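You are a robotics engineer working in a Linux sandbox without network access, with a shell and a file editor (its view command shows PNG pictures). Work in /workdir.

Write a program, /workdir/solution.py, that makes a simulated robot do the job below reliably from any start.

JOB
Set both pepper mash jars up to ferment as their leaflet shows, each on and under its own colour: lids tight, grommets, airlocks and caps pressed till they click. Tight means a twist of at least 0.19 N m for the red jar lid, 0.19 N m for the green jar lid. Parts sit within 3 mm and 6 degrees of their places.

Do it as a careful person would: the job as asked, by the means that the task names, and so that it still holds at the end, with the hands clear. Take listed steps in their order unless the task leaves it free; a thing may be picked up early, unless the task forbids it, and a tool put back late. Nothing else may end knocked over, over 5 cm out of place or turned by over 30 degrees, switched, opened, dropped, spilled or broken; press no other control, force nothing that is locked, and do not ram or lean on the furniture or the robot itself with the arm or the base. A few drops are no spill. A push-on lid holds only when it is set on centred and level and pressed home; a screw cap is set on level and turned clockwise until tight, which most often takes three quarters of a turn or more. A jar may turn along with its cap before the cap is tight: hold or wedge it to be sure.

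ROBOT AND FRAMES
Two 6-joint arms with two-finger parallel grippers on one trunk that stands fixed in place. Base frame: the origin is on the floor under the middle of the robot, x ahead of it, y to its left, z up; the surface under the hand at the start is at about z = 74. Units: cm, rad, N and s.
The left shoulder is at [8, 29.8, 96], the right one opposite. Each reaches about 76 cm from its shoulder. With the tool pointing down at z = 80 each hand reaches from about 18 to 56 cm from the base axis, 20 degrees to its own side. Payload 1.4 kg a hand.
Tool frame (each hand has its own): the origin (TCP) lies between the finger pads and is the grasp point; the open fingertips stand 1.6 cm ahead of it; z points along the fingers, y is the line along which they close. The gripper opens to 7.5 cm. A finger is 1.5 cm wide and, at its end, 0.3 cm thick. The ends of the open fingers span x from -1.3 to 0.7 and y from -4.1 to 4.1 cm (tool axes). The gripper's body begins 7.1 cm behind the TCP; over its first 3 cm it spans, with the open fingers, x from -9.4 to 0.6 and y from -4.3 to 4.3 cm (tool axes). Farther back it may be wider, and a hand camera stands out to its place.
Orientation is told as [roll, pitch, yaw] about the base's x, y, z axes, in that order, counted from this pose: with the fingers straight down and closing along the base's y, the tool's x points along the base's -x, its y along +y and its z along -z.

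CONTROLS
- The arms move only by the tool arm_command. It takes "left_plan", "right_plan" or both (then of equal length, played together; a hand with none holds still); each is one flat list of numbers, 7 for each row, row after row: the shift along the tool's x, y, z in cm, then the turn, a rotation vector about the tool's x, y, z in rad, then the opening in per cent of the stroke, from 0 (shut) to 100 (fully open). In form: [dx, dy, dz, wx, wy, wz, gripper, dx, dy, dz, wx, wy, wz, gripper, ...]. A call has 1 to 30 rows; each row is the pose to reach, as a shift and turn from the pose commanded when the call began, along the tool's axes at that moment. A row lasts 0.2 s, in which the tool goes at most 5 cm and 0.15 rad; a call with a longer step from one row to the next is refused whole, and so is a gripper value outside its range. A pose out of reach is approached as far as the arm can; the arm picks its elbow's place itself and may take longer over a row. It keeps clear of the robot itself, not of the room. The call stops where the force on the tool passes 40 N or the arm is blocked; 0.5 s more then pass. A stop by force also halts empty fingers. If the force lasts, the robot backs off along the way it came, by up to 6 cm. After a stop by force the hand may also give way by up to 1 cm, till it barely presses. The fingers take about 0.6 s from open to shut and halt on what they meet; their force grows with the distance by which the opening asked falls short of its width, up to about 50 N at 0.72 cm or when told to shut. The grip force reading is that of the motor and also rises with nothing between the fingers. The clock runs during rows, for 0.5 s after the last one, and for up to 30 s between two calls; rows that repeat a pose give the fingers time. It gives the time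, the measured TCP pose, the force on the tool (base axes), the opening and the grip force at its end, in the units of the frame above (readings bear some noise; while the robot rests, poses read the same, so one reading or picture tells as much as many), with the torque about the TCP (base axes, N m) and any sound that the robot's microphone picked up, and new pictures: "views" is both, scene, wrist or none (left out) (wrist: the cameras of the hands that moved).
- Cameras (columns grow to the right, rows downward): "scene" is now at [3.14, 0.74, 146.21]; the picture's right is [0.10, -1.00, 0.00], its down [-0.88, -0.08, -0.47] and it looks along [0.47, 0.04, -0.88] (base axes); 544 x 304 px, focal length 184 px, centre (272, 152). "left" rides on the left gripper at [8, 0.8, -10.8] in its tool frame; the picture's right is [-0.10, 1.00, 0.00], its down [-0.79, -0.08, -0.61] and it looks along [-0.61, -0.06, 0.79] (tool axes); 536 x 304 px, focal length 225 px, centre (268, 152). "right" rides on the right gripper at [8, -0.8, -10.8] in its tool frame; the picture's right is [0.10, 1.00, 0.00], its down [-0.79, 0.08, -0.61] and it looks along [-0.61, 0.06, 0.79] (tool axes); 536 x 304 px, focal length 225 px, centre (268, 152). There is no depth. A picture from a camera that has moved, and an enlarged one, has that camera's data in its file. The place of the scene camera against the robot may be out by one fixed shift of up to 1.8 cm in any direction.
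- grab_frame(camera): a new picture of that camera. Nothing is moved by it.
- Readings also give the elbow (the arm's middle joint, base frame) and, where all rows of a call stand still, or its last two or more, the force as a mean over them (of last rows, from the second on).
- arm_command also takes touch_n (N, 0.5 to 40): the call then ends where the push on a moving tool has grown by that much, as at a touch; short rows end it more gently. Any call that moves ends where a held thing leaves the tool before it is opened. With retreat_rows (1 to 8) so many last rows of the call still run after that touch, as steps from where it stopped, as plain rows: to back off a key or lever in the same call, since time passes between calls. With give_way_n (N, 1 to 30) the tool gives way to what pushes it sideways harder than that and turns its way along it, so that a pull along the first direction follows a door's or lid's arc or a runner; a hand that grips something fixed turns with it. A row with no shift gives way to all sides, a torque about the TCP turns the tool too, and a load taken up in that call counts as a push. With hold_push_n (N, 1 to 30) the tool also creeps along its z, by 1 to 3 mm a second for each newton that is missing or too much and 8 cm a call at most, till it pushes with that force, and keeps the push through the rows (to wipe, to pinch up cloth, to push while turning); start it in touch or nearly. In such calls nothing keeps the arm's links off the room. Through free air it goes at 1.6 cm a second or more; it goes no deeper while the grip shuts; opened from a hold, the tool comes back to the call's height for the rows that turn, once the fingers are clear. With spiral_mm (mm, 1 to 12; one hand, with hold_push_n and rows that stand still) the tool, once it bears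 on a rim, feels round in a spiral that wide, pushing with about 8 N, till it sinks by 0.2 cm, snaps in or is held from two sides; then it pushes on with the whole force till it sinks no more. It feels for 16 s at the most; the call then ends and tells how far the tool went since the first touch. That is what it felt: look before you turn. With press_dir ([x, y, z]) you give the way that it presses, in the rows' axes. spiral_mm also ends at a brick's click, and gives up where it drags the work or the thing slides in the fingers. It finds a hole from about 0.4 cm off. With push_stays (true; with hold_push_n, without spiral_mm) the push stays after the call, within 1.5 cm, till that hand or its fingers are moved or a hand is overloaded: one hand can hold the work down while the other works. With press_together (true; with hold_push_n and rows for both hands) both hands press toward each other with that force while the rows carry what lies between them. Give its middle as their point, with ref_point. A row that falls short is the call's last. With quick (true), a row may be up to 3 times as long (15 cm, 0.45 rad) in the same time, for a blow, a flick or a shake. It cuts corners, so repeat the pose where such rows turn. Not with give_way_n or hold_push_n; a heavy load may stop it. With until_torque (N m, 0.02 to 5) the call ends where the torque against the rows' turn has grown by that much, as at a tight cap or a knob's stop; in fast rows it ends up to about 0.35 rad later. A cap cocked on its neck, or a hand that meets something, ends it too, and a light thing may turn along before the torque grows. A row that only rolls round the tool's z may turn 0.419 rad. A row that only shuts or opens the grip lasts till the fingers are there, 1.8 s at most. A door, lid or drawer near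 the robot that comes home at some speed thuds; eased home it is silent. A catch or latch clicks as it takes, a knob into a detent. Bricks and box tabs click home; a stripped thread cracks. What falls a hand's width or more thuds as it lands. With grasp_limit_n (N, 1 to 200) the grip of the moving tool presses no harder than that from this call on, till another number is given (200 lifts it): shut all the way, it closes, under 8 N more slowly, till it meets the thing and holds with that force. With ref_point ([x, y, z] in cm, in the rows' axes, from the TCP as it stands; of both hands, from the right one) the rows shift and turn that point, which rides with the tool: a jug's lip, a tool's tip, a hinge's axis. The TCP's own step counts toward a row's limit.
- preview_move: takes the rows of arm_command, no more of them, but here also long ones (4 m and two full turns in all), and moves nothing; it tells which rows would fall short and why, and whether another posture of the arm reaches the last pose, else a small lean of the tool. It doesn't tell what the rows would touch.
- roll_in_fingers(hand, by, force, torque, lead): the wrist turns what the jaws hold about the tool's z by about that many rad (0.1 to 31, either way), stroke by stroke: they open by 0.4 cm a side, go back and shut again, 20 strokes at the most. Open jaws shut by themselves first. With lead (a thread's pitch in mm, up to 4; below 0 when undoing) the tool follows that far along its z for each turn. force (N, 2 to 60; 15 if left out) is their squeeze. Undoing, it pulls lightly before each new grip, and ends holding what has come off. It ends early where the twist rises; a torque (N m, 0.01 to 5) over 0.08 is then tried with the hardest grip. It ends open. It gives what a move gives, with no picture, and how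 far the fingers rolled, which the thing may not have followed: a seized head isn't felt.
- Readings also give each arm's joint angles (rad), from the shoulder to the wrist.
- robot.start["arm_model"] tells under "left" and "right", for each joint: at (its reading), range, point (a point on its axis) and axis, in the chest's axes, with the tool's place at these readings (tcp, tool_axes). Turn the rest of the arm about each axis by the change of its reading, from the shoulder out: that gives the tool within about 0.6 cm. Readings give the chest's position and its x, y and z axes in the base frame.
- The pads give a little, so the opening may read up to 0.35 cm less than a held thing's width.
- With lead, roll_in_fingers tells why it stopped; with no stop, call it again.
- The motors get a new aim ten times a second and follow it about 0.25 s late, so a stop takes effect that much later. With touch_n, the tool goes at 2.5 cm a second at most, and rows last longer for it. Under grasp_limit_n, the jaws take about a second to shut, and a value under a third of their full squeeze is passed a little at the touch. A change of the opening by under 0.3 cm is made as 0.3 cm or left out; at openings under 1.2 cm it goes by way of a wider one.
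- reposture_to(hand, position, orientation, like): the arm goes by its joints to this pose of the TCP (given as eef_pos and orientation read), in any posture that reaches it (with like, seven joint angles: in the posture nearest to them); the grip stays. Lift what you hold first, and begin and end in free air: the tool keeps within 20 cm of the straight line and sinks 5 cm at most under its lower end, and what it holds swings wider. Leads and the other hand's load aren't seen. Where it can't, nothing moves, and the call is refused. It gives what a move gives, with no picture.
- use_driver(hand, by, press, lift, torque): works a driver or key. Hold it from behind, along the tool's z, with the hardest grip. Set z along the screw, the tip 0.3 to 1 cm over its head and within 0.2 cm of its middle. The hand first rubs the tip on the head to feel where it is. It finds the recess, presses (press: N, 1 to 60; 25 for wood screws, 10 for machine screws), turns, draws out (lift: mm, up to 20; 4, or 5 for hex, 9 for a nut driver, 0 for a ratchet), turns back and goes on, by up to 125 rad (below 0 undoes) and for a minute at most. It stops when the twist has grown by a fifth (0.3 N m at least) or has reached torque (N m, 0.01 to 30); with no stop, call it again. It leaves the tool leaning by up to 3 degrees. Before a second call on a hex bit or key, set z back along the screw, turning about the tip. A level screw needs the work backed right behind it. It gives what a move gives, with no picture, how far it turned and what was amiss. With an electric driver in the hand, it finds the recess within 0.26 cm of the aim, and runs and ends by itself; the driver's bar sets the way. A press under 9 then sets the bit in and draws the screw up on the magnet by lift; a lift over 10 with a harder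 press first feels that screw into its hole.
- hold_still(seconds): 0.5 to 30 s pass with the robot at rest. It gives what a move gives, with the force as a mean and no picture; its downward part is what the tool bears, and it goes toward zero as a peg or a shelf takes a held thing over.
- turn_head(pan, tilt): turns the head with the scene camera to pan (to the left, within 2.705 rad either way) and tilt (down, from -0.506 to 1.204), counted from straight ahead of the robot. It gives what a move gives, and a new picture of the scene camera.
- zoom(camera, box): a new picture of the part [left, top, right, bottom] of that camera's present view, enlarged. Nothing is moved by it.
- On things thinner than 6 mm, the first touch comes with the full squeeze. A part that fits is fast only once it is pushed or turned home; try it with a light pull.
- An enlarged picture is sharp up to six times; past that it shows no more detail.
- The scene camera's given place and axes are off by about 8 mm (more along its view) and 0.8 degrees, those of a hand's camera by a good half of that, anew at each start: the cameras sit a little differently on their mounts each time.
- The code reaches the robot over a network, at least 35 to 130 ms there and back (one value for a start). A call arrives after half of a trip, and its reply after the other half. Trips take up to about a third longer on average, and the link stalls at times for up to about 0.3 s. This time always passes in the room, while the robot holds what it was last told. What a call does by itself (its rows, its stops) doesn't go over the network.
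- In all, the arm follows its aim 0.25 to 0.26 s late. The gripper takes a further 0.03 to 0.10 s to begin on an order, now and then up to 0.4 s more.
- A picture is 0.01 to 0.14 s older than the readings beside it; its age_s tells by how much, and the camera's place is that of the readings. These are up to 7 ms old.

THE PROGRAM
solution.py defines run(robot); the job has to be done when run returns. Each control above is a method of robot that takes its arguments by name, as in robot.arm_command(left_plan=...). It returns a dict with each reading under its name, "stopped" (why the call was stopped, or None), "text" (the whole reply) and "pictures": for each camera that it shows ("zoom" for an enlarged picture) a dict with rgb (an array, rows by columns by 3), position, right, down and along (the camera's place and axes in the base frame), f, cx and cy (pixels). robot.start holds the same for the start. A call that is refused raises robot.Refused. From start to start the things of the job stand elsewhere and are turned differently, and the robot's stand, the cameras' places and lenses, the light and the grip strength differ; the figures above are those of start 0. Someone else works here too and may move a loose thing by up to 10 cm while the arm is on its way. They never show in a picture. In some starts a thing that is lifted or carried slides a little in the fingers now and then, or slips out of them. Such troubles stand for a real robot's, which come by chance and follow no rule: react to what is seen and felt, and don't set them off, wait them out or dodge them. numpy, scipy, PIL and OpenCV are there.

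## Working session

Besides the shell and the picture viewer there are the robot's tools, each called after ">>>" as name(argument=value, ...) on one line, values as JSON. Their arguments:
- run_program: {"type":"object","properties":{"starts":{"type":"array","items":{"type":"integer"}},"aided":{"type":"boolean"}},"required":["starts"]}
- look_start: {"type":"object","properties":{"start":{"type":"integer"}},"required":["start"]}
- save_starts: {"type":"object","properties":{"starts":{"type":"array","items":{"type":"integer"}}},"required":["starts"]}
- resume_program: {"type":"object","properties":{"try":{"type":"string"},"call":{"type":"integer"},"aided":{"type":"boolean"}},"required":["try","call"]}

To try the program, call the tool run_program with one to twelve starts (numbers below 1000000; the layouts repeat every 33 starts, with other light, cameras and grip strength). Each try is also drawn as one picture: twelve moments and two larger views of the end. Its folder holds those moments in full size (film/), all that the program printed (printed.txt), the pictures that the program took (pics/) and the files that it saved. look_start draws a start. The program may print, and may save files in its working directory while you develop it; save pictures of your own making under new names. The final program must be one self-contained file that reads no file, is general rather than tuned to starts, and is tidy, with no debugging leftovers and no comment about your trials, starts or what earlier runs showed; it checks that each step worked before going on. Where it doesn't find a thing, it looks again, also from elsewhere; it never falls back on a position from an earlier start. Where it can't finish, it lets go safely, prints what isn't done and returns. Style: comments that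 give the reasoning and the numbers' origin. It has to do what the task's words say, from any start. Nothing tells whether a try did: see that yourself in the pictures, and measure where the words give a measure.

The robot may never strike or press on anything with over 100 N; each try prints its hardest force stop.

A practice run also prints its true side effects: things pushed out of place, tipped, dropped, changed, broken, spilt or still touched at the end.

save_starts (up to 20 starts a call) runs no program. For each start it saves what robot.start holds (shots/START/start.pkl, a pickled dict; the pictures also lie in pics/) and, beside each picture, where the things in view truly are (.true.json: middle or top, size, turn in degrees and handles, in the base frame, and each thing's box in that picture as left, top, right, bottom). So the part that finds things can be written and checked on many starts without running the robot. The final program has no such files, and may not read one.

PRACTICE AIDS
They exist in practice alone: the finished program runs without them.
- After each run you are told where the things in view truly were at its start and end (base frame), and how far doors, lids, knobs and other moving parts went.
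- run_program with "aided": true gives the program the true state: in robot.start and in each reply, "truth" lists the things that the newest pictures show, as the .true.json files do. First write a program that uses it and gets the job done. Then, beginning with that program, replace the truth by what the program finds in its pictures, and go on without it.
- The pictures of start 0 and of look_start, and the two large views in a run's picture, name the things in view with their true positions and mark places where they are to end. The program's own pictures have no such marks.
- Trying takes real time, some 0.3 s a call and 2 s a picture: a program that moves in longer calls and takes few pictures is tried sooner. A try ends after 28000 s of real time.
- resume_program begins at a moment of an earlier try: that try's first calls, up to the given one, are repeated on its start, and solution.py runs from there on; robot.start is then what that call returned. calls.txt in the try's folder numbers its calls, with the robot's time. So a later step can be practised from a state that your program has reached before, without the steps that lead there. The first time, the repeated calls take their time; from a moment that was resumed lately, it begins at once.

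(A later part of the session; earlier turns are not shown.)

View /workdir/tmp/a.png

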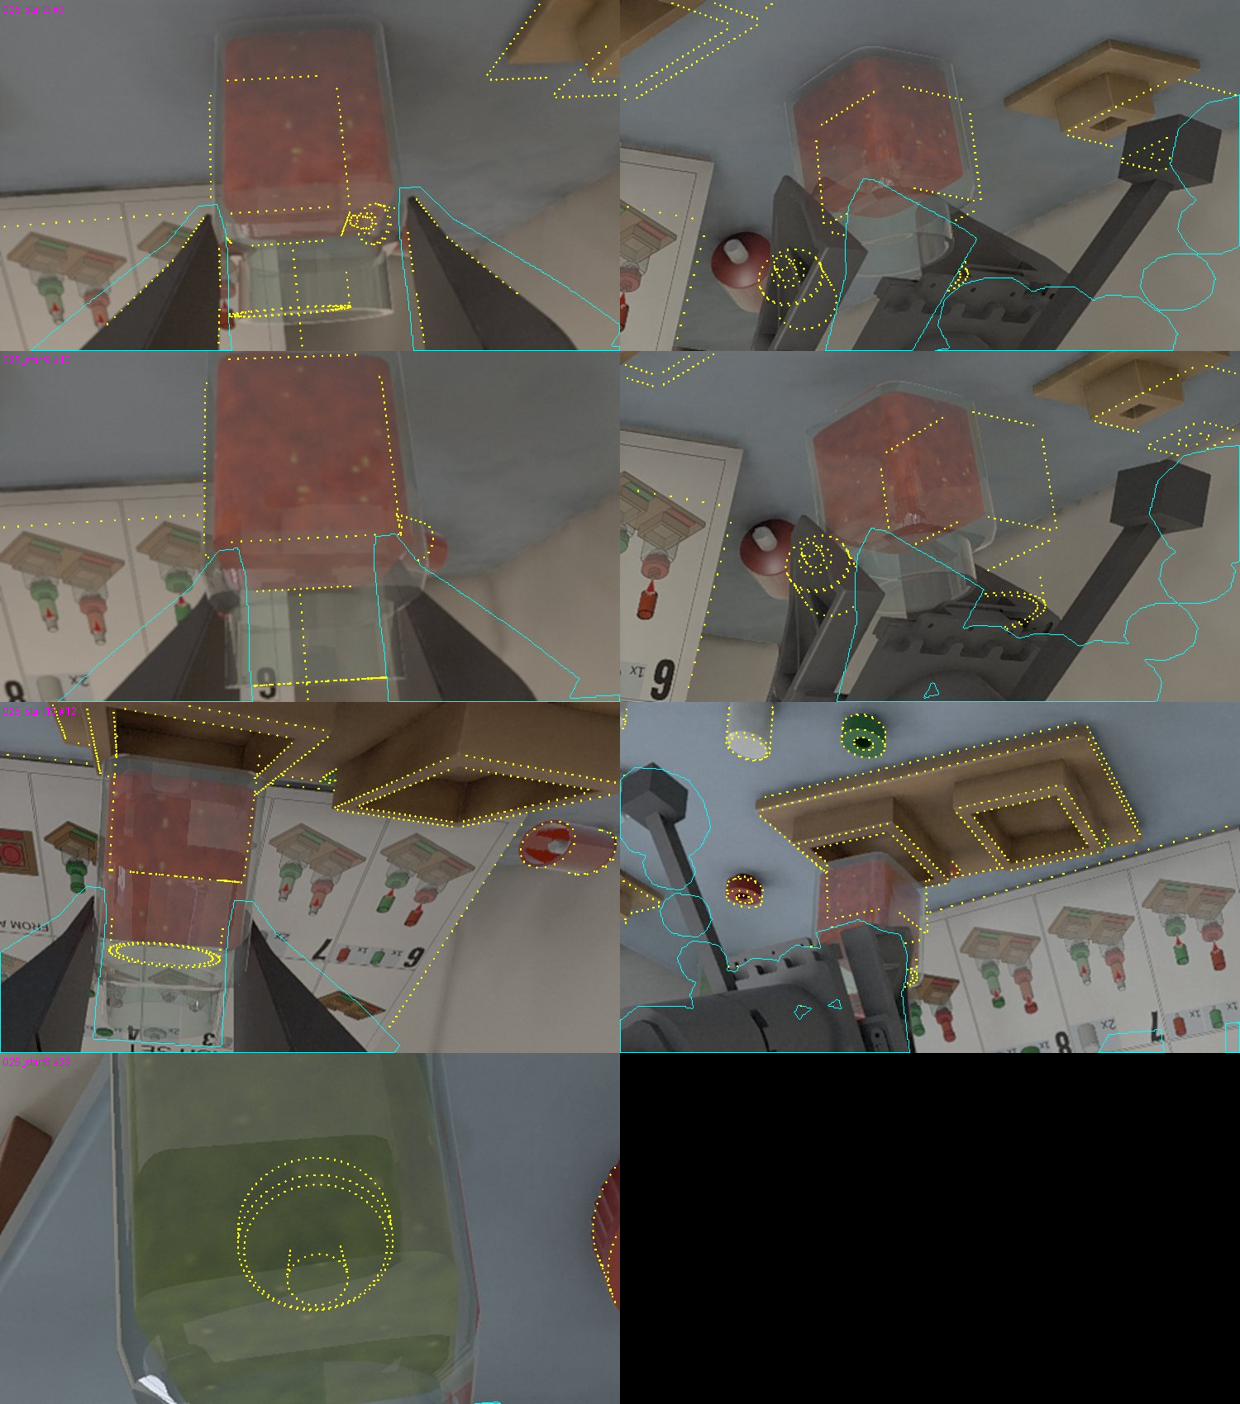

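```bash
cd /workdir && wc -l src/*.py && cat src/a_head.py src/b_kin.py src/c_shapes.py
```

```text
    11 src/a_head.py
   142 src/b_kin.py
   115 src/c_shapes.py
   123 src/d_belief.py
   308 src/e_vision.py
   137 src/f_survey.py
   243 src/g_hand.py
   245 src/h_bench.py
   151 src/i_grips.py
   150 src/j_job.py
   282 src/k_fit.py
    59 src/l_run.py
  1966 total
"""Sets both pepper mash jars up to ferment, in the order of their leaflet.

The scene camera finds the parts. From then on one Kalman filter keeps the poses of all
parts, the cameras' mounts and the errors of the arms' joints, and every picture of a hand
camera corrects it by the edges of the parts' known shapes. Each part is picked up with a
lean of the hand that also reaches its place, or else is first put down nearer.
"""
import cv2
import numpy as np
from scipy.spatial.distance import cdist
from scipy.spatial.transform import Rotation


# ---------------------------------------------------------------------------
# Rigid poses and the arm's kinematics (cm, rad; poses are 4 x 4 matrices)
# ---------------------------------------------------------------------------

SIDE = {"left": 1, "right": -1}
TOOL_DOWN = np.diag([-1.0, 1.0, -1.0])  # the tool's axes at orientation [0, 0, 0]
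UP = np.array([0.0, 0.0, 1.0])

# Link lengths and joint ranges, from robot.start["arm_model"]. The third of the
# seven joints that are read is a dummy and is left out everywhere.
YAW_AXIS = np.array([6.0, 30.0, 96.0])
SHOULDER_OUT, UPPER_ARM, FOREARM, ELBOW_STRAIGHT = 2.0, 26.41, 25.22, 0.24
WRIST_LINK, HAND_LENGTH, HAND_CRANK = 7.40, 16.63, 4.40
JOINT_LOW = np.array([-2.58, -1.53, ELBOW_STRAIGHT, -1.536, 0.035, -2.06])
JOINT_HIGH = np.array([3.01, 2.05, 3.05, 1.536, 3.10, 2.06])


def turn(axis, angle):
    """Rotation matrices about x, y or z (axis 0, 1, 2); angle may be an array."""
    angle = np.asarray(angle, float)
    i, j = (axis + 1) % 3, (axis + 2) % 3
    R = np.zeros(angle.shape + (3, 3))
    R[..., axis, axis] = 1.0
    R[..., i, i] = R[..., j, j] = np.cos(angle)
    R[..., j, i] = np.sin(angle)
    R[..., i, j] = -np.sin(angle)
    return R


def frame(R=np.eye(3), p=(0.0, 0.0, 0.0)):
    R, p = np.asarray(R, float), np.asarray(p, float)
    M = np.zeros(np.broadcast_shapes(R.shape[:-2], p.shape[:-1]) + (4, 4))
    M[..., :3, :3], M[..., :3, 3], M[..., 3, 3] = R, p, 1.0
    return M


def shift(x=0.0, y=0.0, z=0.0):
    return frame(p=(x, y, z))


def inverse(M):
    Rt = np.swapaxes(M[..., :3, :3], -1, -2)
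    return frame(Rt, -(Rt @ M[..., :3, 3:])[..., 0])


def carry(M, points):
    """Points given in the frame M, in M's parent frame."""
    return np.asarray(points, float) @ np.swapaxes(M[..., :3, :3], -1, -2) + (
        M[..., None, :3, 3] if M.ndim > 2 else M[:3, 3])


def rotvec(R):
    return Rotation.from_matrix(R).as_rotvec()


def rotmat(vector):
    return Rotation.from_rotvec(vector).as_matrix()


def unit(v):
    return v / np.maximum(np.linalg.norm(v, axis=-1, keepdims=True), 1e-9)


def wrap(angle, period=2 * np.pi):
    return (angle + period / 2) % period - period / 2


def tool_pose(point, heading=0.0, lean=0.0):
    """The fingers point down and, by lean, towards the heading; they close level."""
    return frame(turn(2, heading) @ turn(1, -np.asarray(lean, float)) @ TOOL_DOWN, point)


def between(A, B, share):
    """Poses on the straight way from A to B."""
    share = np.asarray(share, float)[:, None]
    return frame(A[:3, :3] @ rotmat(share * rotvec(A[:3, :3].T @ B[:3, :3])),
                 A[:3, 3] + share * (B[:3, 3] - A[:3, 3]))


def links(q, side):
    """Frames of upper arm, forearm, wrist link, roll motor and tool at joint angles q."""
    q = np.asarray(q, float)
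    yaw = turn(2, -side * q[..., 0])
    upper = yaw @ turn(1, q[..., 1])
    fore = yaw @ turn(1, q[..., 1] + q[..., 2] - ELBOW_STRAIGHT)
    wrist = yaw @ turn(1, q[..., 1] + q[..., 2] + q[..., 3])
    motor = wrist @ turn(0, -side * (q[..., 4] - np.pi / 2))
    tool = motor @ turn(2, -side * q[..., 5])
    p0 = YAW_AXIS * [1, side, 1] + SHOULDER_OUT * yaw[..., 0]
    p1 = p0 + UPPER_ARM * upper[..., 2]
    p2 = p1 + FOREARM * fore[..., 2]
    p3 = p2 + WRIST_LINK * wrist[..., 2]
    p4 = p3 + HAND_CRANK * tool[..., 0] + HAND_LENGTH * tool[..., 2]
    return [frame(*f) for f in ((upper, p0), (fore, p1), (wrist, p2), (motor, p3), (tool, p4))]


def forward(q, side):
    return links(q, side)[-1]


def solve(M, side):
    """Joint angles (elbow up) for tool poses M, and how far they keep from their limits.

    The margin is in rad; below zero the pose is out of reach.
    """
    R = M[..., :3, :3]
    v = M[..., :3, 3] - HAND_CRANK * R[..., 0] - HAND_LENGTH * R[..., 2] - YAW_AXIS * [1, side, 1]
    azimuth = np.arctan2(v[..., 1], v[..., 0])
    R = turn(2, -azimuth) @ R
    pitch = np.arctan2(R[..., 0, 2], R[..., 2, 2])
    pitch = wrap(pitch - 2.4) + 2.4
    sideways = -np.arcsin(np.clip(R[..., 1, 2], -1, 1))
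    roll = np.arctan2(R[..., 1, 0], R[..., 1, 1])
    out = np.hypot(v[..., 0], v[..., 1]) - SHOULDER_OUT - WRIST_LINK * np.sin(pitch)
    rise = v[..., 2] - WRIST_LINK * np.cos(pitch)
    cosine = (out ** 2 + rise ** 2 - UPPER_ARM ** 2 - FOREARM ** 2) / (2 * UPPER_ARM * FOREARM)
    bend = np.arccos(np.clip(cosine, -1, 1))
    shoulder = np.arctan2(out, rise) - np.arctan2(FOREARM * np.sin(bend), UPPER_ARM + FOREARM * np.cos(bend))
    elbow = bend + ELBOW_STRAIGHT
    q = np.stack([-side * azimuth, shoulder, elbow, pitch - shoulder - elbow,
                  np.pi / 2 - side * sideways, -side * roll], -1)
    margin = np.minimum(q - JOINT_LOW, JOINT_HIGH - q).min(-1)
    return q, np.where(cosine > 1, 1 - cosine, margin)


def jacobian(q, side):
    """Columns: the shift at the base's origin and the turn that each joint gives the tool."""
    upper, fore, wrist, motor, _ = links(q, side)
    axes = np.stack([np.broadcast_to(-side * UP, upper[..., :3, 1].shape), upper[..., :3, 1], fore[..., :3, 1],
                     wrist[..., :3, 1], -side * wrist[..., :3, 0], -side * motor[..., :3, 2]], -2)
    points = np.stack([np.broadcast_to(YAW_AXIS * [1, side, 1], upper[..., :3, 3].shape)]
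                      + [link[..., :3, 3] for link in (upper, fore, wrist, motor, motor)], -2)
    return np.swapaxes(np.concatenate([np.cross(points, axes), axes], -1), -1, -2)


def torques(q, side, point, force):
    """Joint torques (N m) with which the tool exerts a force at one of its points."""
    place = (forward(q, side) @ np.r_[point, 1.0])[..., :3]
    wrench = np.concatenate([np.broadcast_to(force, place.shape), np.cross(place, force)], -1)
    return (wrench[..., None, :] @ jacobian(q, side))[..., 0, :] / 100


# ---------------------------------------------------------------------------
# The shapes of the things. Sizes are in cm, measured in close-up pictures.
# A thing's own frame has its origin under its middle, and z points up as it is fitted.
# ---------------------------------------------------------------------------

TABLE_Z = 74.0


class Shape:
    """Edges that show in a picture, and the solids behind them.

    Edges are rings (radius, height), the outlines of barrels (radius, from, to, and x and y if
    they are off the axis) and of cones (ring, ring), and lines (point, point); the true ones
    may be off by blur.
    Solids are drums (radius, from, to) and boxes (low corner, high corner).
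    Where a thing is of glass, only the boxes of its filling hide edges.
    """

    def __init__(self, rings=(), barrels=(), cones=(), lines=(), drums=(), boxes=(), filling=None, blur=0.03):
        self.rings, self.drums, self.boxes, self.blur = rings, drums, boxes, blur
        self.cones = [((r, z0), (r, z1), centre or (0, 0)) for r, z0, z1, *centre in barrels] + [(*cone, (0, 0)) for cone in cones]
        self.opaque = (drums, boxes) if filling is None else ((), filling)
        self.lines = np.array(lines, float).reshape(-1, 2, 3)
        corners = [(s * r, s * r, z) for r, z0, z1 in drums for s, z in ((-1, z0), (1, z1))]
        corners += [corner for box in boxes for corner in box]
        self.low, self.high = np.min(corners, 0), np.max(corners, 0)
        self.middle = (self.low + self.high) / 2
        self.size = np.linalg.norm(self.high - self.low) / 2

    def distance(self, points):
        """How far points in the shape's frame lie outside it."""
        out, height = np.hypot(points[..., 0], points[..., 1]), points[..., 2]
        beyond = [np.stack([out - r, np.maximum(z0 - height, height - z1)], -1) for r, z0, z1 in self.drums]
        beyond += [np.maximum(low - points, points - high) for low, high in self.boxes]
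        return np.min([np.linalg.norm(np.maximum(b, 0), axis=-1) + np.minimum(b.max(-1), 0) for b in beyond], 0)

    def skin(self):
        """Points round the ends of the solids, which stand for a carried thing."""
        around = np.arange(12) * np.pi / 6
        points = [(r * np.cos(a), r * np.sin(a), z) for r, z0, z1 in self.drums for z in (z0, z1) for a in around]
        for low, high in self.boxes:
            points += list(lattice(low, high))
        return np.array(points)


def lattice(low, high):
    """27 points that fill a box."""
    return np.stack(np.meshgrid(*np.linspace(low, high, 3).T), -1).reshape(-1, 3)


def oblong(x, y, half_x, half_y, z, trim):
    """The four edges of a level rectangle, each shortened by trim at both ends."""
    a, b = half_x - trim, half_y - trim
    return ([((x - a, y + s * half_y, z), (x + a, y + s * half_y, z)) for s in (-1, 1)]
            + [((x + s * half_x, y - b, z), (x + s * half_x, y + b, z)) for s in (-1, 1)])


def block(x, y, half_x, half_y, z0, z1):
    return np.array([(x - half_x, y - half_y, z0), (x + half_x, y + half_y, z1)])


def finger_shape(side):
    """The outline of one finger as its hand's camera sees it; the pad lies in y = 0."""
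    lines = np.array(FINGER_LINES) * [1, side, 1]
    return Shape(lines=lines, boxes=[block(0, side * 0.5, 2.0, 0.5, -3.5, 1.5)], filling=[])


FINGER_LINES = [((-0.67, 0, 1.2), (-1.82, 0, -0.1)), ((-2.15, 0, -0.7), (-3.85, 0, -3.4)),
                ((0.7, 0.23, 1.3), (0.9, 0.46, -0.9)), ((1.0, 0.47, -1.5), (1.25, 1.39, -4.4))]
POCKET_X, POCKET_Y, POCKET_FLOOR = 5.79, 0.57, 1.0
LABEL_Y = -4.26

SHAPES = {
    "stand": Shape(
        lines=oblong(0, 0, 11.5, 5.56, POCKET_FLOOR, 0.3) + oblong(0, 0, 11.42, 5.48, 0, 0.3)
        + [edge for x in (-POCKET_X, POCKET_X) for edge in oblong(x, POCKET_Y, 3.68, 3.68, 3.13, 0.2)
           + oblong(x, POCKET_Y, 2.88, 2.88, 3.13, 0.2) + oblong(x, LABEL_Y, 3.45, 0.87, POCKET_FLOOR, 0.1)],
        boxes=[block(0, 0, 11.43, 5.49, 0, POCKET_FLOOR)]
        + [block(x, POCKET_Y, 3.68, 3.68, 0, 3.13) for x in (-POCKET_X, POCKET_X)]),
    "rack": Shape(
        lines=oblong(0, 0, 2.8, 2.8, 0.44, 0.2) + oblong(0, 0, 1.36, 1.36, 2.32, 0.1)
        + oblong(0, 0, 0.54, 0.54, 2.32, 0.05),
        boxes=[block(0, 0, 2.8, 2.8, 0, 0.44), block(0, 0, 1.36, 1.36, 0, 2.32)]),
    "jar": Shape(
        rings=[(2.42, 9.1), (2.12, 9.1)],
        barrels=[(2.39, 7.6, 9.1)] + [(0.72, 0.8, 5.6, x, y) for x in (-1.82, 1.82) for y in (-1.82, 1.82)],
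        lines=oblong(0, 0, 2.54, 2.54, 5.72, 0.7) + oblong(0, 0, 2.54, 2.54, 0.43, 0.7),
        drums=[(2.42, 7.0, 9.15)], boxes=[block(0, 0, 2.8, 2.8, 0, 7.2)], blur=0.12,
        filling=[block(0, 0, x, y, 0.43, 5.72) for x, y in ((2.53, 1.85), (2.32, 2.32), (1.85, 2.53))]),
    "weight": Shape(
        rings=[(1.91, 0), (1.91, 0.75), (1.76, 0.9), (0.72, 2.1)], barrels=[(1.91, 0, 0.75)],
        cones=[((0.62, 0.9), (0.73, 2.05))], drums=[(1.91, 0, 0.75), (1.76, 0, 0.9), (0.62, 0, 2.14), (0.7, 1.8, 2.1)]),
    "lid": Shape(
        rings=[(2.8, 1.73), (0.72, 1.73), (2.78, 0)], barrels=[(2.78, 0, 1.73)], drums=[(2.78, 0, 1.73)]),
    "grommet": Shape(
        rings=[(1.19, 1.5), (0.54, 1.5), (1.19, 0.52), (0.71, 0)], barrels=[(1.19, 0.52, 1.5), (0.71, 0, 0.5)],
        drums=[(1.19, 0.52, 1.5), (0.71, 0, 0.6)]),
    "airlock": Shape(
        rings=[(1.69, 2.19), (1.69, 2.49), (1.67, 6.71), (0.42, 0.02), (0.47, 1.68), (0.85, 1.68)],
        barrels=[(1.66, 2.2, 6.6), (0.47, 0.15, 1.6)], cones=[((0.87, 1.68), (1.69, 2.19))],
        drums=[(1.69, 2.19, 6.7), (0.45, 0, 2.0), (0.85, 1.68, 2.2), (1.25, 1.95, 2.2)], blur=0.05),
    "bell": Shape(
        rings=[(0.96, 2.94), (1.11, 2.78), (1.11, 0)], barrels=[(1.11, 0, 2.78)],
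        drums=[(1.11, 0, 2.78), (0.96, 0, 2.94)]),
    "cap": Shape(
        rings=[(1.85, 1.54), (1.97, 1.41), (1.97, 0)], barrels=[(1.97, 0, 1.41)],
        drums=[(1.97, 0, 1.41), (1.85, 0, 1.54)]),
    "leaflet": Shape(
        lines=[((0, y, 0.5), (0, y, 30.0)) for y in (-21.0, 21.0)] + [((0, -20.5, 0), (0, 20.5, 0))],
        boxes=[block(0.3, 0, 0.3, 21.0, 0, 30.6)], blur=0.15),
    "left finger": finger_shape(1),
    "right finger": finger_shape(-1),
}
```

```bash
cd /workdir && cat src/d_belief.py src/e_vision.py
```

```text
# ---------------------------------------------------------------------------
# What is known of the poses, and how well
# ---------------------------------------------------------------------------

def spread(across_cm, up_cm, tilt_deg, yaw_deg):
    """How far a pose may be off: one standard deviation for each part of a nudge."""
    return np.r_[across_cm, across_cm, up_cm, np.radians([tilt_deg, tilt_deg, yaw_deg])]


def nudged(pose, step, pivot):
    """The pose shifted by step[:3] and turned by step[3:] about the pivot."""
    R = rotmat(step[3:])
    return frame(R, pivot + step[:3] - R @ pivot) @ pose


def offset_from(pose, prior, pivot):
    """The step of nudged() that leads from the prior to the pose; pivot is in their own frame."""
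    return np.r_[carry(pose, pivot) - carry(prior, pivot), rotvec(pose[:3, :3] @ prior[:3, :3].T)]


def about(point):
    """Turns a nudge about the base's origin into the same nudge about the point."""
    matrix = np.eye(6)
    matrix[:3, 3:] = np.cross(point, np.eye(3))
    return matrix


class Belief:
    """An iterated Kalman filter. Its members hold their own values; it holds their covariance."""

    def __init__(self):
        self.covariance = np.zeros((0, 0))
        self.members = []

    def enrol(self, member, sigma):
        size = len(self.covariance)
        member.block = slice(size, size + len(sigma))
        self.covariance = np.pad(self.covariance, (0, len(sigma)))
        self.members.append(member)
        self.loosen(member, sigma)

    def loosen(self, member, sigma, keep=1.0):
        """Adds doubt; keep is the share of the old error that lasts."""
        keep = np.broadcast_to(keep, len(sigma))
        self.covariance[member.block] *= keep[:, None]
        self.covariance[:, member.block] *= keep
        self.covariance[member.block, member.block] += np.diag(np.square(sigma))

    def absorb(self, rounds):
        """Takes in one measurement, which a generator makes anew after each step.

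        A round gives the slopes of its residuals by the state, the residuals, their weights,
        and the size from which a residual is taken for a mistake.
        """
        size = len(self.covariance)
        moved, gain = np.zeros(size), np.eye(size)
        for slopes, found, weight, tolerance in rounds:
            step = np.zeros(size)
            for ease in (3.0, 1.5, 1.0, 1.0):
                miss = (found - slopes @ step) / (ease * tolerance)
                weighted = slopes * (weight / (1 + miss ** 2) ** 2)[:, None]
                gain = np.eye(size) + self.covariance @ (weighted.T @ slopes)
                step = np.linalg.solve(gain, self.covariance @ (weighted.T @ found) - moved)
            moved += step
            for member in self.members:
                member.nudge(step[member.block])
        narrowed = np.linalg.solve(gain, self.covariance)
        self.covariance = (narrowed + narrowed.T) / 2


class Node:
    """A pose that rides on a parent: the table, another thing or a hand."""

    def __init__(self, belief, parent, pose, sigma, pivot=(0.0, 0.0, 0.0)):
        self.belief, self.parent, self.pivot = belief, parent, np.asarray(pivot, float)
        self.pose = pose
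        belief.enrol(self, sigma)

    @property
    def pose(self):
        return self.parent.pose @ self.local if self.parent else self.local

    @pose.setter
    def pose(self, pose):
        self.local = inverse(self.parent.pose) @ pose if self.parent else pose

    def put(self, parent, pose, sigma):
        """Starts afresh on another parent; sigma is along the parent's axes."""
        self.parent = parent
        self.pose = pose
        self.belief.loosen(self, sigma, keep=0.0)

    def nudge(self, step):
        if step.any():
            self.local = nudged(self.local, step, carry(self.local, self.pivot))

    def slopes(self):
        """The nudge about the base's origin that a step of the filter's state gives it."""
        slopes = self.parent.slopes() if self.parent else np.zeros((6, len(self.belief.covariance)))
        axes = self.parent.pose[:3, :3] if self.parent else np.eye(3)
        slopes[:, self.block] = about(-carry(self.pose, self.pivot)) @ np.kron(np.eye(2), axes)
        return slopes

    def doubt(self, other):
        """The standard deviation of its place against the other's, at its worst, in cm."""
        slopes = (about(carry(self.pose, self.pivot)) @ (self.slopes() - other.slopes()))[:3]
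        return np.sqrt(max(np.linalg.eigvalsh(slopes @ self.belief.covariance @ slopes.T)[-1], 0.0))


class Thing(Node):
    def __init__(self, parent, kind, colour, pose, sigma):
        self.kind, self.colour, self.shape = kind, colour, SHAPES[kind]
        super().__init__(parent.belief, parent, pose, sigma, self.shape.middle)

    @property
    def name(self):
        return f"{self.colour} {self.kind}" if self.colour else self.kind

    @property
    def middle(self):
        return carry(self.pose, self.pivot)


# ---------------------------------------------------------------------------
# Fitting known shapes to pictures by their edges
# ---------------------------------------------------------------------------

PINCH = np.array([0.15, 0.0, 1.15])  # the point of the tool that goes on a part's axis
SLIDE = np.r_[0.15, 0.04, 0.15, np.radians([1.5, 5, 1.5])]  # doubt of a carried part, along the tool's axes


def camera_pose(picture):
    axes = np.c_[picture["right"], picture["down"], picture["along"]]
    return frame(Rotation.from_matrix(axes).as_matrix(), picture["position"])


class View:
    """A picture and its camera, whose pose is the filter's and not the one that is told."""

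    def __init__(self, picture, camera, covers=()):
        self.rgb, self.camera, self.f = picture["rgb"], camera, float(picture["f"])
        self.centre = np.array([picture["cx"], picture["cy"]]) - 0.5  # of pixel middles
        self.height, self.width = self.rgb.shape[:2]
        self.smooth = cv2.GaussianBlur(self.rgb.astype(np.float32), (0, 0), 0.8)
        self.covered = np.zeros((self.height, self.width), np.uint8)  # by the robot itself
        for corners in covers:
            pixels = np.clip(self.project(corners), -20000, 20000).astype(np.int32)
            cv2.fillConvexPoly(self.covered, cv2.convexHull(pixels), 1)

    @property
    def eye(self):
        return self.camera.pose[:3, 3]

    def project(self, points):
        local = carry(inverse(self.camera.pose), points)
        return self.centre + self.f * local[..., :2] / np.maximum(local[..., 2:], 0.5)

    def depth(self, points):
        pose = self.camera.pose
        return (np.asarray(points) - pose[:3, 3]) @ pose[:3, 2]

    def scale(self, thing):
        """Pixels to a cm at the thing."""
        return self.f / max(self.depth(thing.middle), 3.0)

    def inside(self, pixels, border=2):
        return ((pixels > border) & (pixels < (self.width - 1 - border, self.height - 1 - border))).all(-1)

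    def sample(self, pixels, image=None):
        pixels = np.asarray(pixels, np.float32)
        return cv2.remap(self.smooth if image is None else image, pixels[..., 0], pixels[..., 1],
                         cv2.INTER_LINEAR, borderMode=cv2.BORDER_REPLICATE)

    def on_plane(self, pixels, height):
        """Where the rays of the pixels meet a level plane."""
        pixels = np.asarray(pixels, float)
        rays = np.concatenate([(pixels - self.centre) / self.f, np.ones(pixels.shape[:-1] + (1,))], -1)
        rays = rays @ self.camera.pose[:3, :3].T
        return self.eye + rays * (height - self.eye[2]) / np.minimum(rays[..., 2:], -1e-3)


def outline(shape, eye, step):
    """Points on the shape's edges about step apart, and their tangents; all in its own frame."""
    points, tangents = [], []
    lines = list(shape.lines)
    for radius, z in shape.rings:
        count = int(np.clip(2 * np.pi * radius / step, 10, 90))
        a = np.arange(count) * 2 * np.pi / count
        points.append(np.c_[radius * np.cos(a), radius * np.sin(a), np.full(count, z)])
        tangents.append(np.c_[-np.sin(a), np.cos(a), np.zeros(count)])
    for (r0, z0), (r1, z1), (x, y) in shape.cones:
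        away, radius = np.hypot(eye[0] - x, eye[1] - y), r0 + (r1 - r0) * (eye[2] - z0) / (z1 - z0)
        if away > 1.2 * abs(radius):
            for a in np.arctan2(eye[1] - y, eye[0] - x) + np.array([-1, 1]) * np.arccos(radius / away):
                lines.append(np.array([(x + r * np.cos(a), y + r * np.sin(a), z) for r, z in ((r0, z0), (r1, z1))]))
    for a, b in lines:
        count = int(np.clip(np.linalg.norm(b - a) / step, 1, 40))
        points.append(a + (b - a) * ((np.arange(count) + 0.5) / count)[:, None])
        tangents.append(np.tile(unit(b - a), (count, 1)))
    return np.concatenate(points), np.concatenate(tangents)


def hidden(points, eye, thing):
    """Which of the points the thing hides from the eye."""
    skin = 0.03  # solids are shrunk by this, so that they don't hide their own edges
    back = inverse(thing.pose)
    p = carry(back, points)
    d = carry(back, eye) - p
    d = np.where(np.abs(d) < 1e-9, 1e-9, d)
    result = np.zeros(len(p), bool)
    drums, boxes = thing.shape.opaque
    for low, high in boxes:
        a, b = (low + skin - p) / d, (high - skin - p) / d
        result |= np.maximum(np.minimum(a, b).max(1), 0) < np.minimum(np.maximum(a, b).min(1), 1)
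    flat = d[:, 0] ** 2 + d[:, 1] ** 2
    nearest = -(p[:, 0] * d[:, 0] + p[:, 1] * d[:, 1]) / flat
    miss = p[:, 0] ** 2 + p[:, 1] ** 2 - nearest ** 2 * flat
    for radius, z0, z1 in drums:
        half = np.sqrt(np.maximum((radius - skin) ** 2 - miss, 0) / flat)
        a, b = (z0 + skin - p[:, 2]) / d[:, 2], (z1 - skin - p[:, 2]) / d[:, 2]
        result |= (np.maximum(np.maximum(np.minimum(a, b), nearest - half), 0)
                   < np.minimum(np.minimum(np.maximum(a, b), nearest + half), 1))
    return result


def visible_edges(view, thing, others, step, border=2):
    """Points on the edges of the thing that the view shows (own frame), and their tangents."""
    eye, pose, middle = view.eye, thing.pose, thing.middle
    depth = view.depth(middle)
    reach = view.f * thing.shape.size / max(depth - thing.shape.size, 1.0)
    if depth < 3 or not view.inside(view.project(middle), border - reach):
        return np.zeros((0, 3)), np.zeros((0, 3))
    local, tangents = outline(thing.shape, carry(inverse(pose), eye), step)
    points = carry(pose, local)
    pixels = view.project(points)
    keep = view.inside(pixels, border) & (view.depth(points) > 2) & ~hidden(points, eye, thing)
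    if "finger" not in thing.kind:
        keep &= view.sample(pixels[None], view.covered)[0] == 0
    sight = unit(middle - eye)
    for other in others:
        offset = other.middle - eye
        near = np.linalg.norm(offset - (offset @ sight) * sight) < other.shape.size + thing.shape.size
        if other is not thing and near:
            keep &= ~hidden(points, eye, other)
    return local[keep], tangents[keep]


def across(view, pose, local, tangents):
    """Edge points in the base frame, their pixels, and the edges' unit normals in the picture."""
    points = carry(pose, local)
    pixels = view.project(points)
    along = unit(view.project(carry(pose, local + 0.01 * tangents)) - pixels)
    return points, pixels, np.c_[-along[:, 1], along[:, 0]]


def contrast(step, level):
    """Strength of a colour step. A change of hue counts more than one of brightness,
    which shadows make as well; dividing by the level evens out the light."""
    bright = (step * unit(level + 4.0)).sum(-1)
    hue = np.maximum((step ** 2).sum(-1) - bright ** 2, 0)
    return np.sqrt(bright ** 2 + 6.0 * hue) / (np.linalg.norm(level, axis=-1) + 25.0)


def find_edges(view, pixels, normals, window):
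    """For each point the offset of the best edge within about window pixels, and a weight."""
    stride = max(0.5, window / 8)
    reach = int(np.ceil(1.5 * window / stride))
    offsets = np.arange(-reach - 1, reach + 2) * stride
    line = pixels[:, None] + offsets[:, None] * normals[:, None]
    sideways = 1.5 * max(stride, 1.0) * np.c_[normals[:, 1], -normals[:, 0]][:, None]
    colours = sum(view.sample(line + s * sideways) for s in (-1, 0, 1)) / 3
    strength = contrast((colours[:, 2:] - colours[:, :-2]) / min(stride, 1.0),
                        (colours[:, 2:] + colours[:, :-2]) / 2)
    offsets, before, here, after = offsets[2:-2], strength[:, :-2], strength[:, 1:-1], strength[:, 2:]
    peaks = np.where((here >= before) & (here > after), here, 0)
    best = np.argmax(np.sqrt(peaks) * np.exp(-0.5 * (offsets / window) ** 2), 1)
    rows = np.arange(len(best))
    a, b, c, peak = before[rows, best], here[rows, best], after[rows, best], peaks[rows, best]
    found = offsets[best] + stride * np.clip(0.5 * (a - c) / np.minimum(a - 2 * b + c, -1e-9), -1, 1)
    return found, peak ** 2 / (peak ** 2 + 0.06 ** 2)  # grain alone gives about 0.02


def edge_field(view, grid, shrink):
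    """For a grid of pixels, shrink apart: (cos 2a, sin 2a) of each edge normal a, 0 off edges."""
    taps = [(0, 0)] if shrink < 1.3 else 0.4 * shrink * np.array([(-1, -1), (-1, 1), (1, -1), (1, 1)])
    image = sum(view.sample(grid + tap) for tap in taps) / len(taps)
    dx, dy = (cv2.Sobel(image, cv2.CV_32F, *order, scale=0.25) for order in ((1, 0), (0, 1)))
    xx, yy, diagonal = (contrast(step, image) ** 2 for step in (dx, dy, dx + dy))
    field = np.dstack([xx - yy, diagonal - xx - yy]) / (xx + yy + 0.06 ** 2)[..., None]
    return cv2.GaussianBlur((field * view.inside(grid, 0)[..., None]).astype(np.float32), (0, 0), 0.8)


def search(view, thing, others, reach, poses=None, patches=()):
    """Slides the thing's outline over the picture, by up to reach cm, for each of the poses.

    Gives the best share of matching edges, its pose and its shift in pixels. A patch is a map
    of how well the pixels suit one of the thing's colours, the points that have this colour,
    and the share of the score that is left if they don't show it.
    """
    start, per_cm = thing.local, view.scale(thing)
    best = (0.0, thing.pose, np.zeros(2))
    shrink = max(1.0, per_cm * thing.shape.size / 70, per_cm / 11)
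    slide = int(np.ceil(reach * per_cm / shrink))
    templates = []
    for pose in [thing.pose] if poses is None else poses:
        thing.pose = pose
        local, tangents = visible_edges(view, thing, others, 2.5 * shrink / per_cm)
        if len(local) >= 10:
            templates.append((pose,) + across(view, pose, local, tangents)[1:])
    thing.local = start
    if not templates:
        return best
    everywhere = np.concatenate([pixels for _, pixels, _ in templates])
    middle = (everywhere.min(0) + everywhere.max(0)) / 2
    half = int(np.abs(everywhere - middle).max() / shrink) + 1
    grid = middle + shrink * np.stack(np.meshgrid(*[np.arange(-half - slide, half + slide + 1)] * 2), -1)
    field = edge_field(view, grid, shrink)
    patches = [(view.sample(grid, likeness), points, rest) for likeness, points, rest in patches]
    far = np.hypot(*np.meshgrid(*[np.arange(-slide, slide + 1)] * 2)) / slide
    for pose, pixels, normals in templates:
        columns, rows = np.rint((pixels - middle) / shrink).astype(int).T + half
        stamp = np.zeros((2 * half + 1, 2 * half + 1, 2), np.float32)
        doubled = np.c_[normals[:, 0] ** 2 - normals[:, 1] ** 2, 2 * normals[:, 0] * normals[:, 1]]
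        np.add.at(stamp, (rows, columns), doubled / len(pixels))
        score = cv2.matchTemplate(field, stamp, cv2.TM_CCORR) - 0.05 * far ** 2
        for likeness, points, rest in patches:
            spots = np.clip(np.rint((view.project(carry(pose, points)) - middle) / shrink).astype(int) + half, 0, 2 * half)
            fill = sum(likeness[y:y + len(score), x:x + len(score)] for x, y in spots) / len(spots)
            score *= np.minimum(rest + fill / 0.35, 1)
        row, column = np.unravel_index(np.argmax(score), score.shape)
        if score[row, column] > best[0]:
            best = (float(score[row, column]), pose, shrink * (np.array([column, row]) - slide))
    return best


def edge_slopes(view, thing, points, normals):
    """How many pixels edge points move along their normals for a step of the filter's state."""
    pose = view.camera.pose
    local = carry(inverse(pose), points)
    depth = local[:, 2:]
    pull = view.f / depth * np.c_[normals, -(normals * local[:, :2]).sum(1, keepdims=True) / depth] @ pose[:3, :3].T
    return np.c_[pull, np.cross(points, pull)] @ (thing.slopes() - view.camera.slopes())


def best_views(views, thing, scenery):
    """Of each camera the picture that shows the thing best, with the edges that it shows."""
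    for camera in dict.fromkeys(view.camera for view in views):
        own = [view for view in views if view.camera is camera]
        view = max(own, key=lambda view: len(visible_edges(view, thing, scenery, 0.3)[0]) * view.f ** 0.4)
        local, tangents = visible_edges(view, thing, scenery, max(0.12, 4.0 / view.scale(thing)))
        if len(local) >= 10 and view.scale(thing) * thing.shape.size > 6:
            yield view, local, tangents


MATCH = 0.25  # share of matching edges from which a search counts as a find; bare table gives 0.1


def fit(views, things, scenery, focus=None):
    """Corrects the belief by pictures of one moment. Things out of focus have little say.

    Gives for each thing in view the best share of its edges that were met, 0 if it isn't there.
    """
    met, sights = {}, []
    for thing in things:
        for view, local, tangents in best_views(views, thing, scenery):
            if "finger" not in thing.kind or thing.parent is view.camera.parent:
                met[thing] = 0.0
                reach = np.clip(0.3 + 3.5 * thing.doubt(view.camera), 0.5, 4.0)
                score, _, slide = search(view, thing, scenery, reach)
                if score > MATCH:
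                    sights.append((thing, view, local, tangents, across(view, thing.pose, local, tangents)[1] + slide, reach))

    def rounds():
        # First the finds of the search are brought to agree, then each edge is looked for,
        # ever more narrowly. Neighbouring points err alike, so a thing counts as 20 at most.
        for rough, width in [(True, 1.0), (True, 0.4), (True, 0.15)] + [(False, w) for w in (0.25, 0.15, 0.1, 0.06, 0.05)]:
            parts = []
            met.update(dict.fromkeys(met, 0.0))
            for thing, view, local, tangents, searched, reach in sights:
                per_cm = view.scale(thing)
                points, pixels, normals = across(view, thing.pose, local, tangents)
                if rough:
                    window = 2 * max(width * reach, 0.3) * per_cm
                    found, weight, noise = ((searched - pixels) * normals).sum(1), np.ones(len(local)), 0.3 * per_cm
                else:
                    window = max(width * per_cm, 1.2)
                    found, weight = find_edges(view, pixels, normals, window)
                    noise = np.hypot(max(0.45, 0.35 * window), thing.shape.blur * per_cm)
                    met[thing] = max(met[thing], np.mean(weight * (np.abs(found) < max(1.0, 0.05 * per_cm))))
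                say = min(1.0, 20 / len(local)) * (1.0 if focus is None or thing in focus else 0.15)
                parts.append((edge_slopes(view, thing, points, normals), found,
                              say * weight / noise ** 2, np.full(len(local), 0.6 * window)))
            yield [np.concatenate(column) for column in zip(*parts)]

    if sights:
        views[0].camera.belief.absorb(rounds())
    return met


def slide_scores(view, part, slides):
    """How well the picture suits a held part after each of the slides between the pads."""
    eye, start, scores = view.eye, part.local, np.zeros(len(slides))
    shrink = max(1.0, view.scale(part) / 8)
    grid = shrink * np.stack(np.meshgrid(np.arange(view.width / shrink), np.arange(view.height / shrink)), -1)
    shown = view.inside(grid) & (view.sample(grid, view.covered) == 0)
    field = np.dstack([edge_field(view, grid, shrink) * shown[..., None], shown]).astype(np.float32)
    for angle in np.unique(slides[:, 4]):
        part.local, rows = nudged(start, np.r_[0, 0, 0, 0, angle, 0], PINCH), slides[:, 4] == angle
        local, tangents = outline(part.shape, carry(inverse(part.pose), eye), 0.25)
        keep = ~hidden(carry(part.pose, local), eye, part)
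        points, _, normals = across(view, part.pose, local[keep], tangents[keep])
        pixels = view.project(points + (slides[rows, :3] @ part.parent.pose[:3, :3].T)[:, None])
        cosine, sine, there = np.moveaxis(view.sample(pixels / shrink, field), -1, 0)
        match = cosine * (normals[:, 0] ** 2 - normals[:, 1] ** 2) + sine * 2 * normals[:, 0] * normals[:, 1]
        scores[rows] = match.sum(1) / (there.sum(1) + 0.15 * len(points))
    part.local = start
    return scores


def follow_slide(views, part):
    """A held part may slide and swing farther than fit() searches, so all such poses are tried.

    By chance a wrong one beats the right one by up to 0.12 in a picture.
    """
    steps, angles = np.arange(-2.55, 2.6, 0.15), np.radians(np.arange(-48, 49, 6))
    slides = np.stack(np.meshgrid(steps, [0], steps, [0], angles, [0]), -1).reshape(-1, 6)
    scores = sum(slide_scores(view, part, slides) for view in views)
    if scores.max() > scores[np.linalg.norm(slides * [1, 1, 1, 3, 3, 3], axis=1) < 0.5].max() + 0.2:
        part.put(part.parent, part.parent.pose @ nudged(part.local, slides[np.argmax(scores)], PINCH), 1.5 * SLIDE)
```

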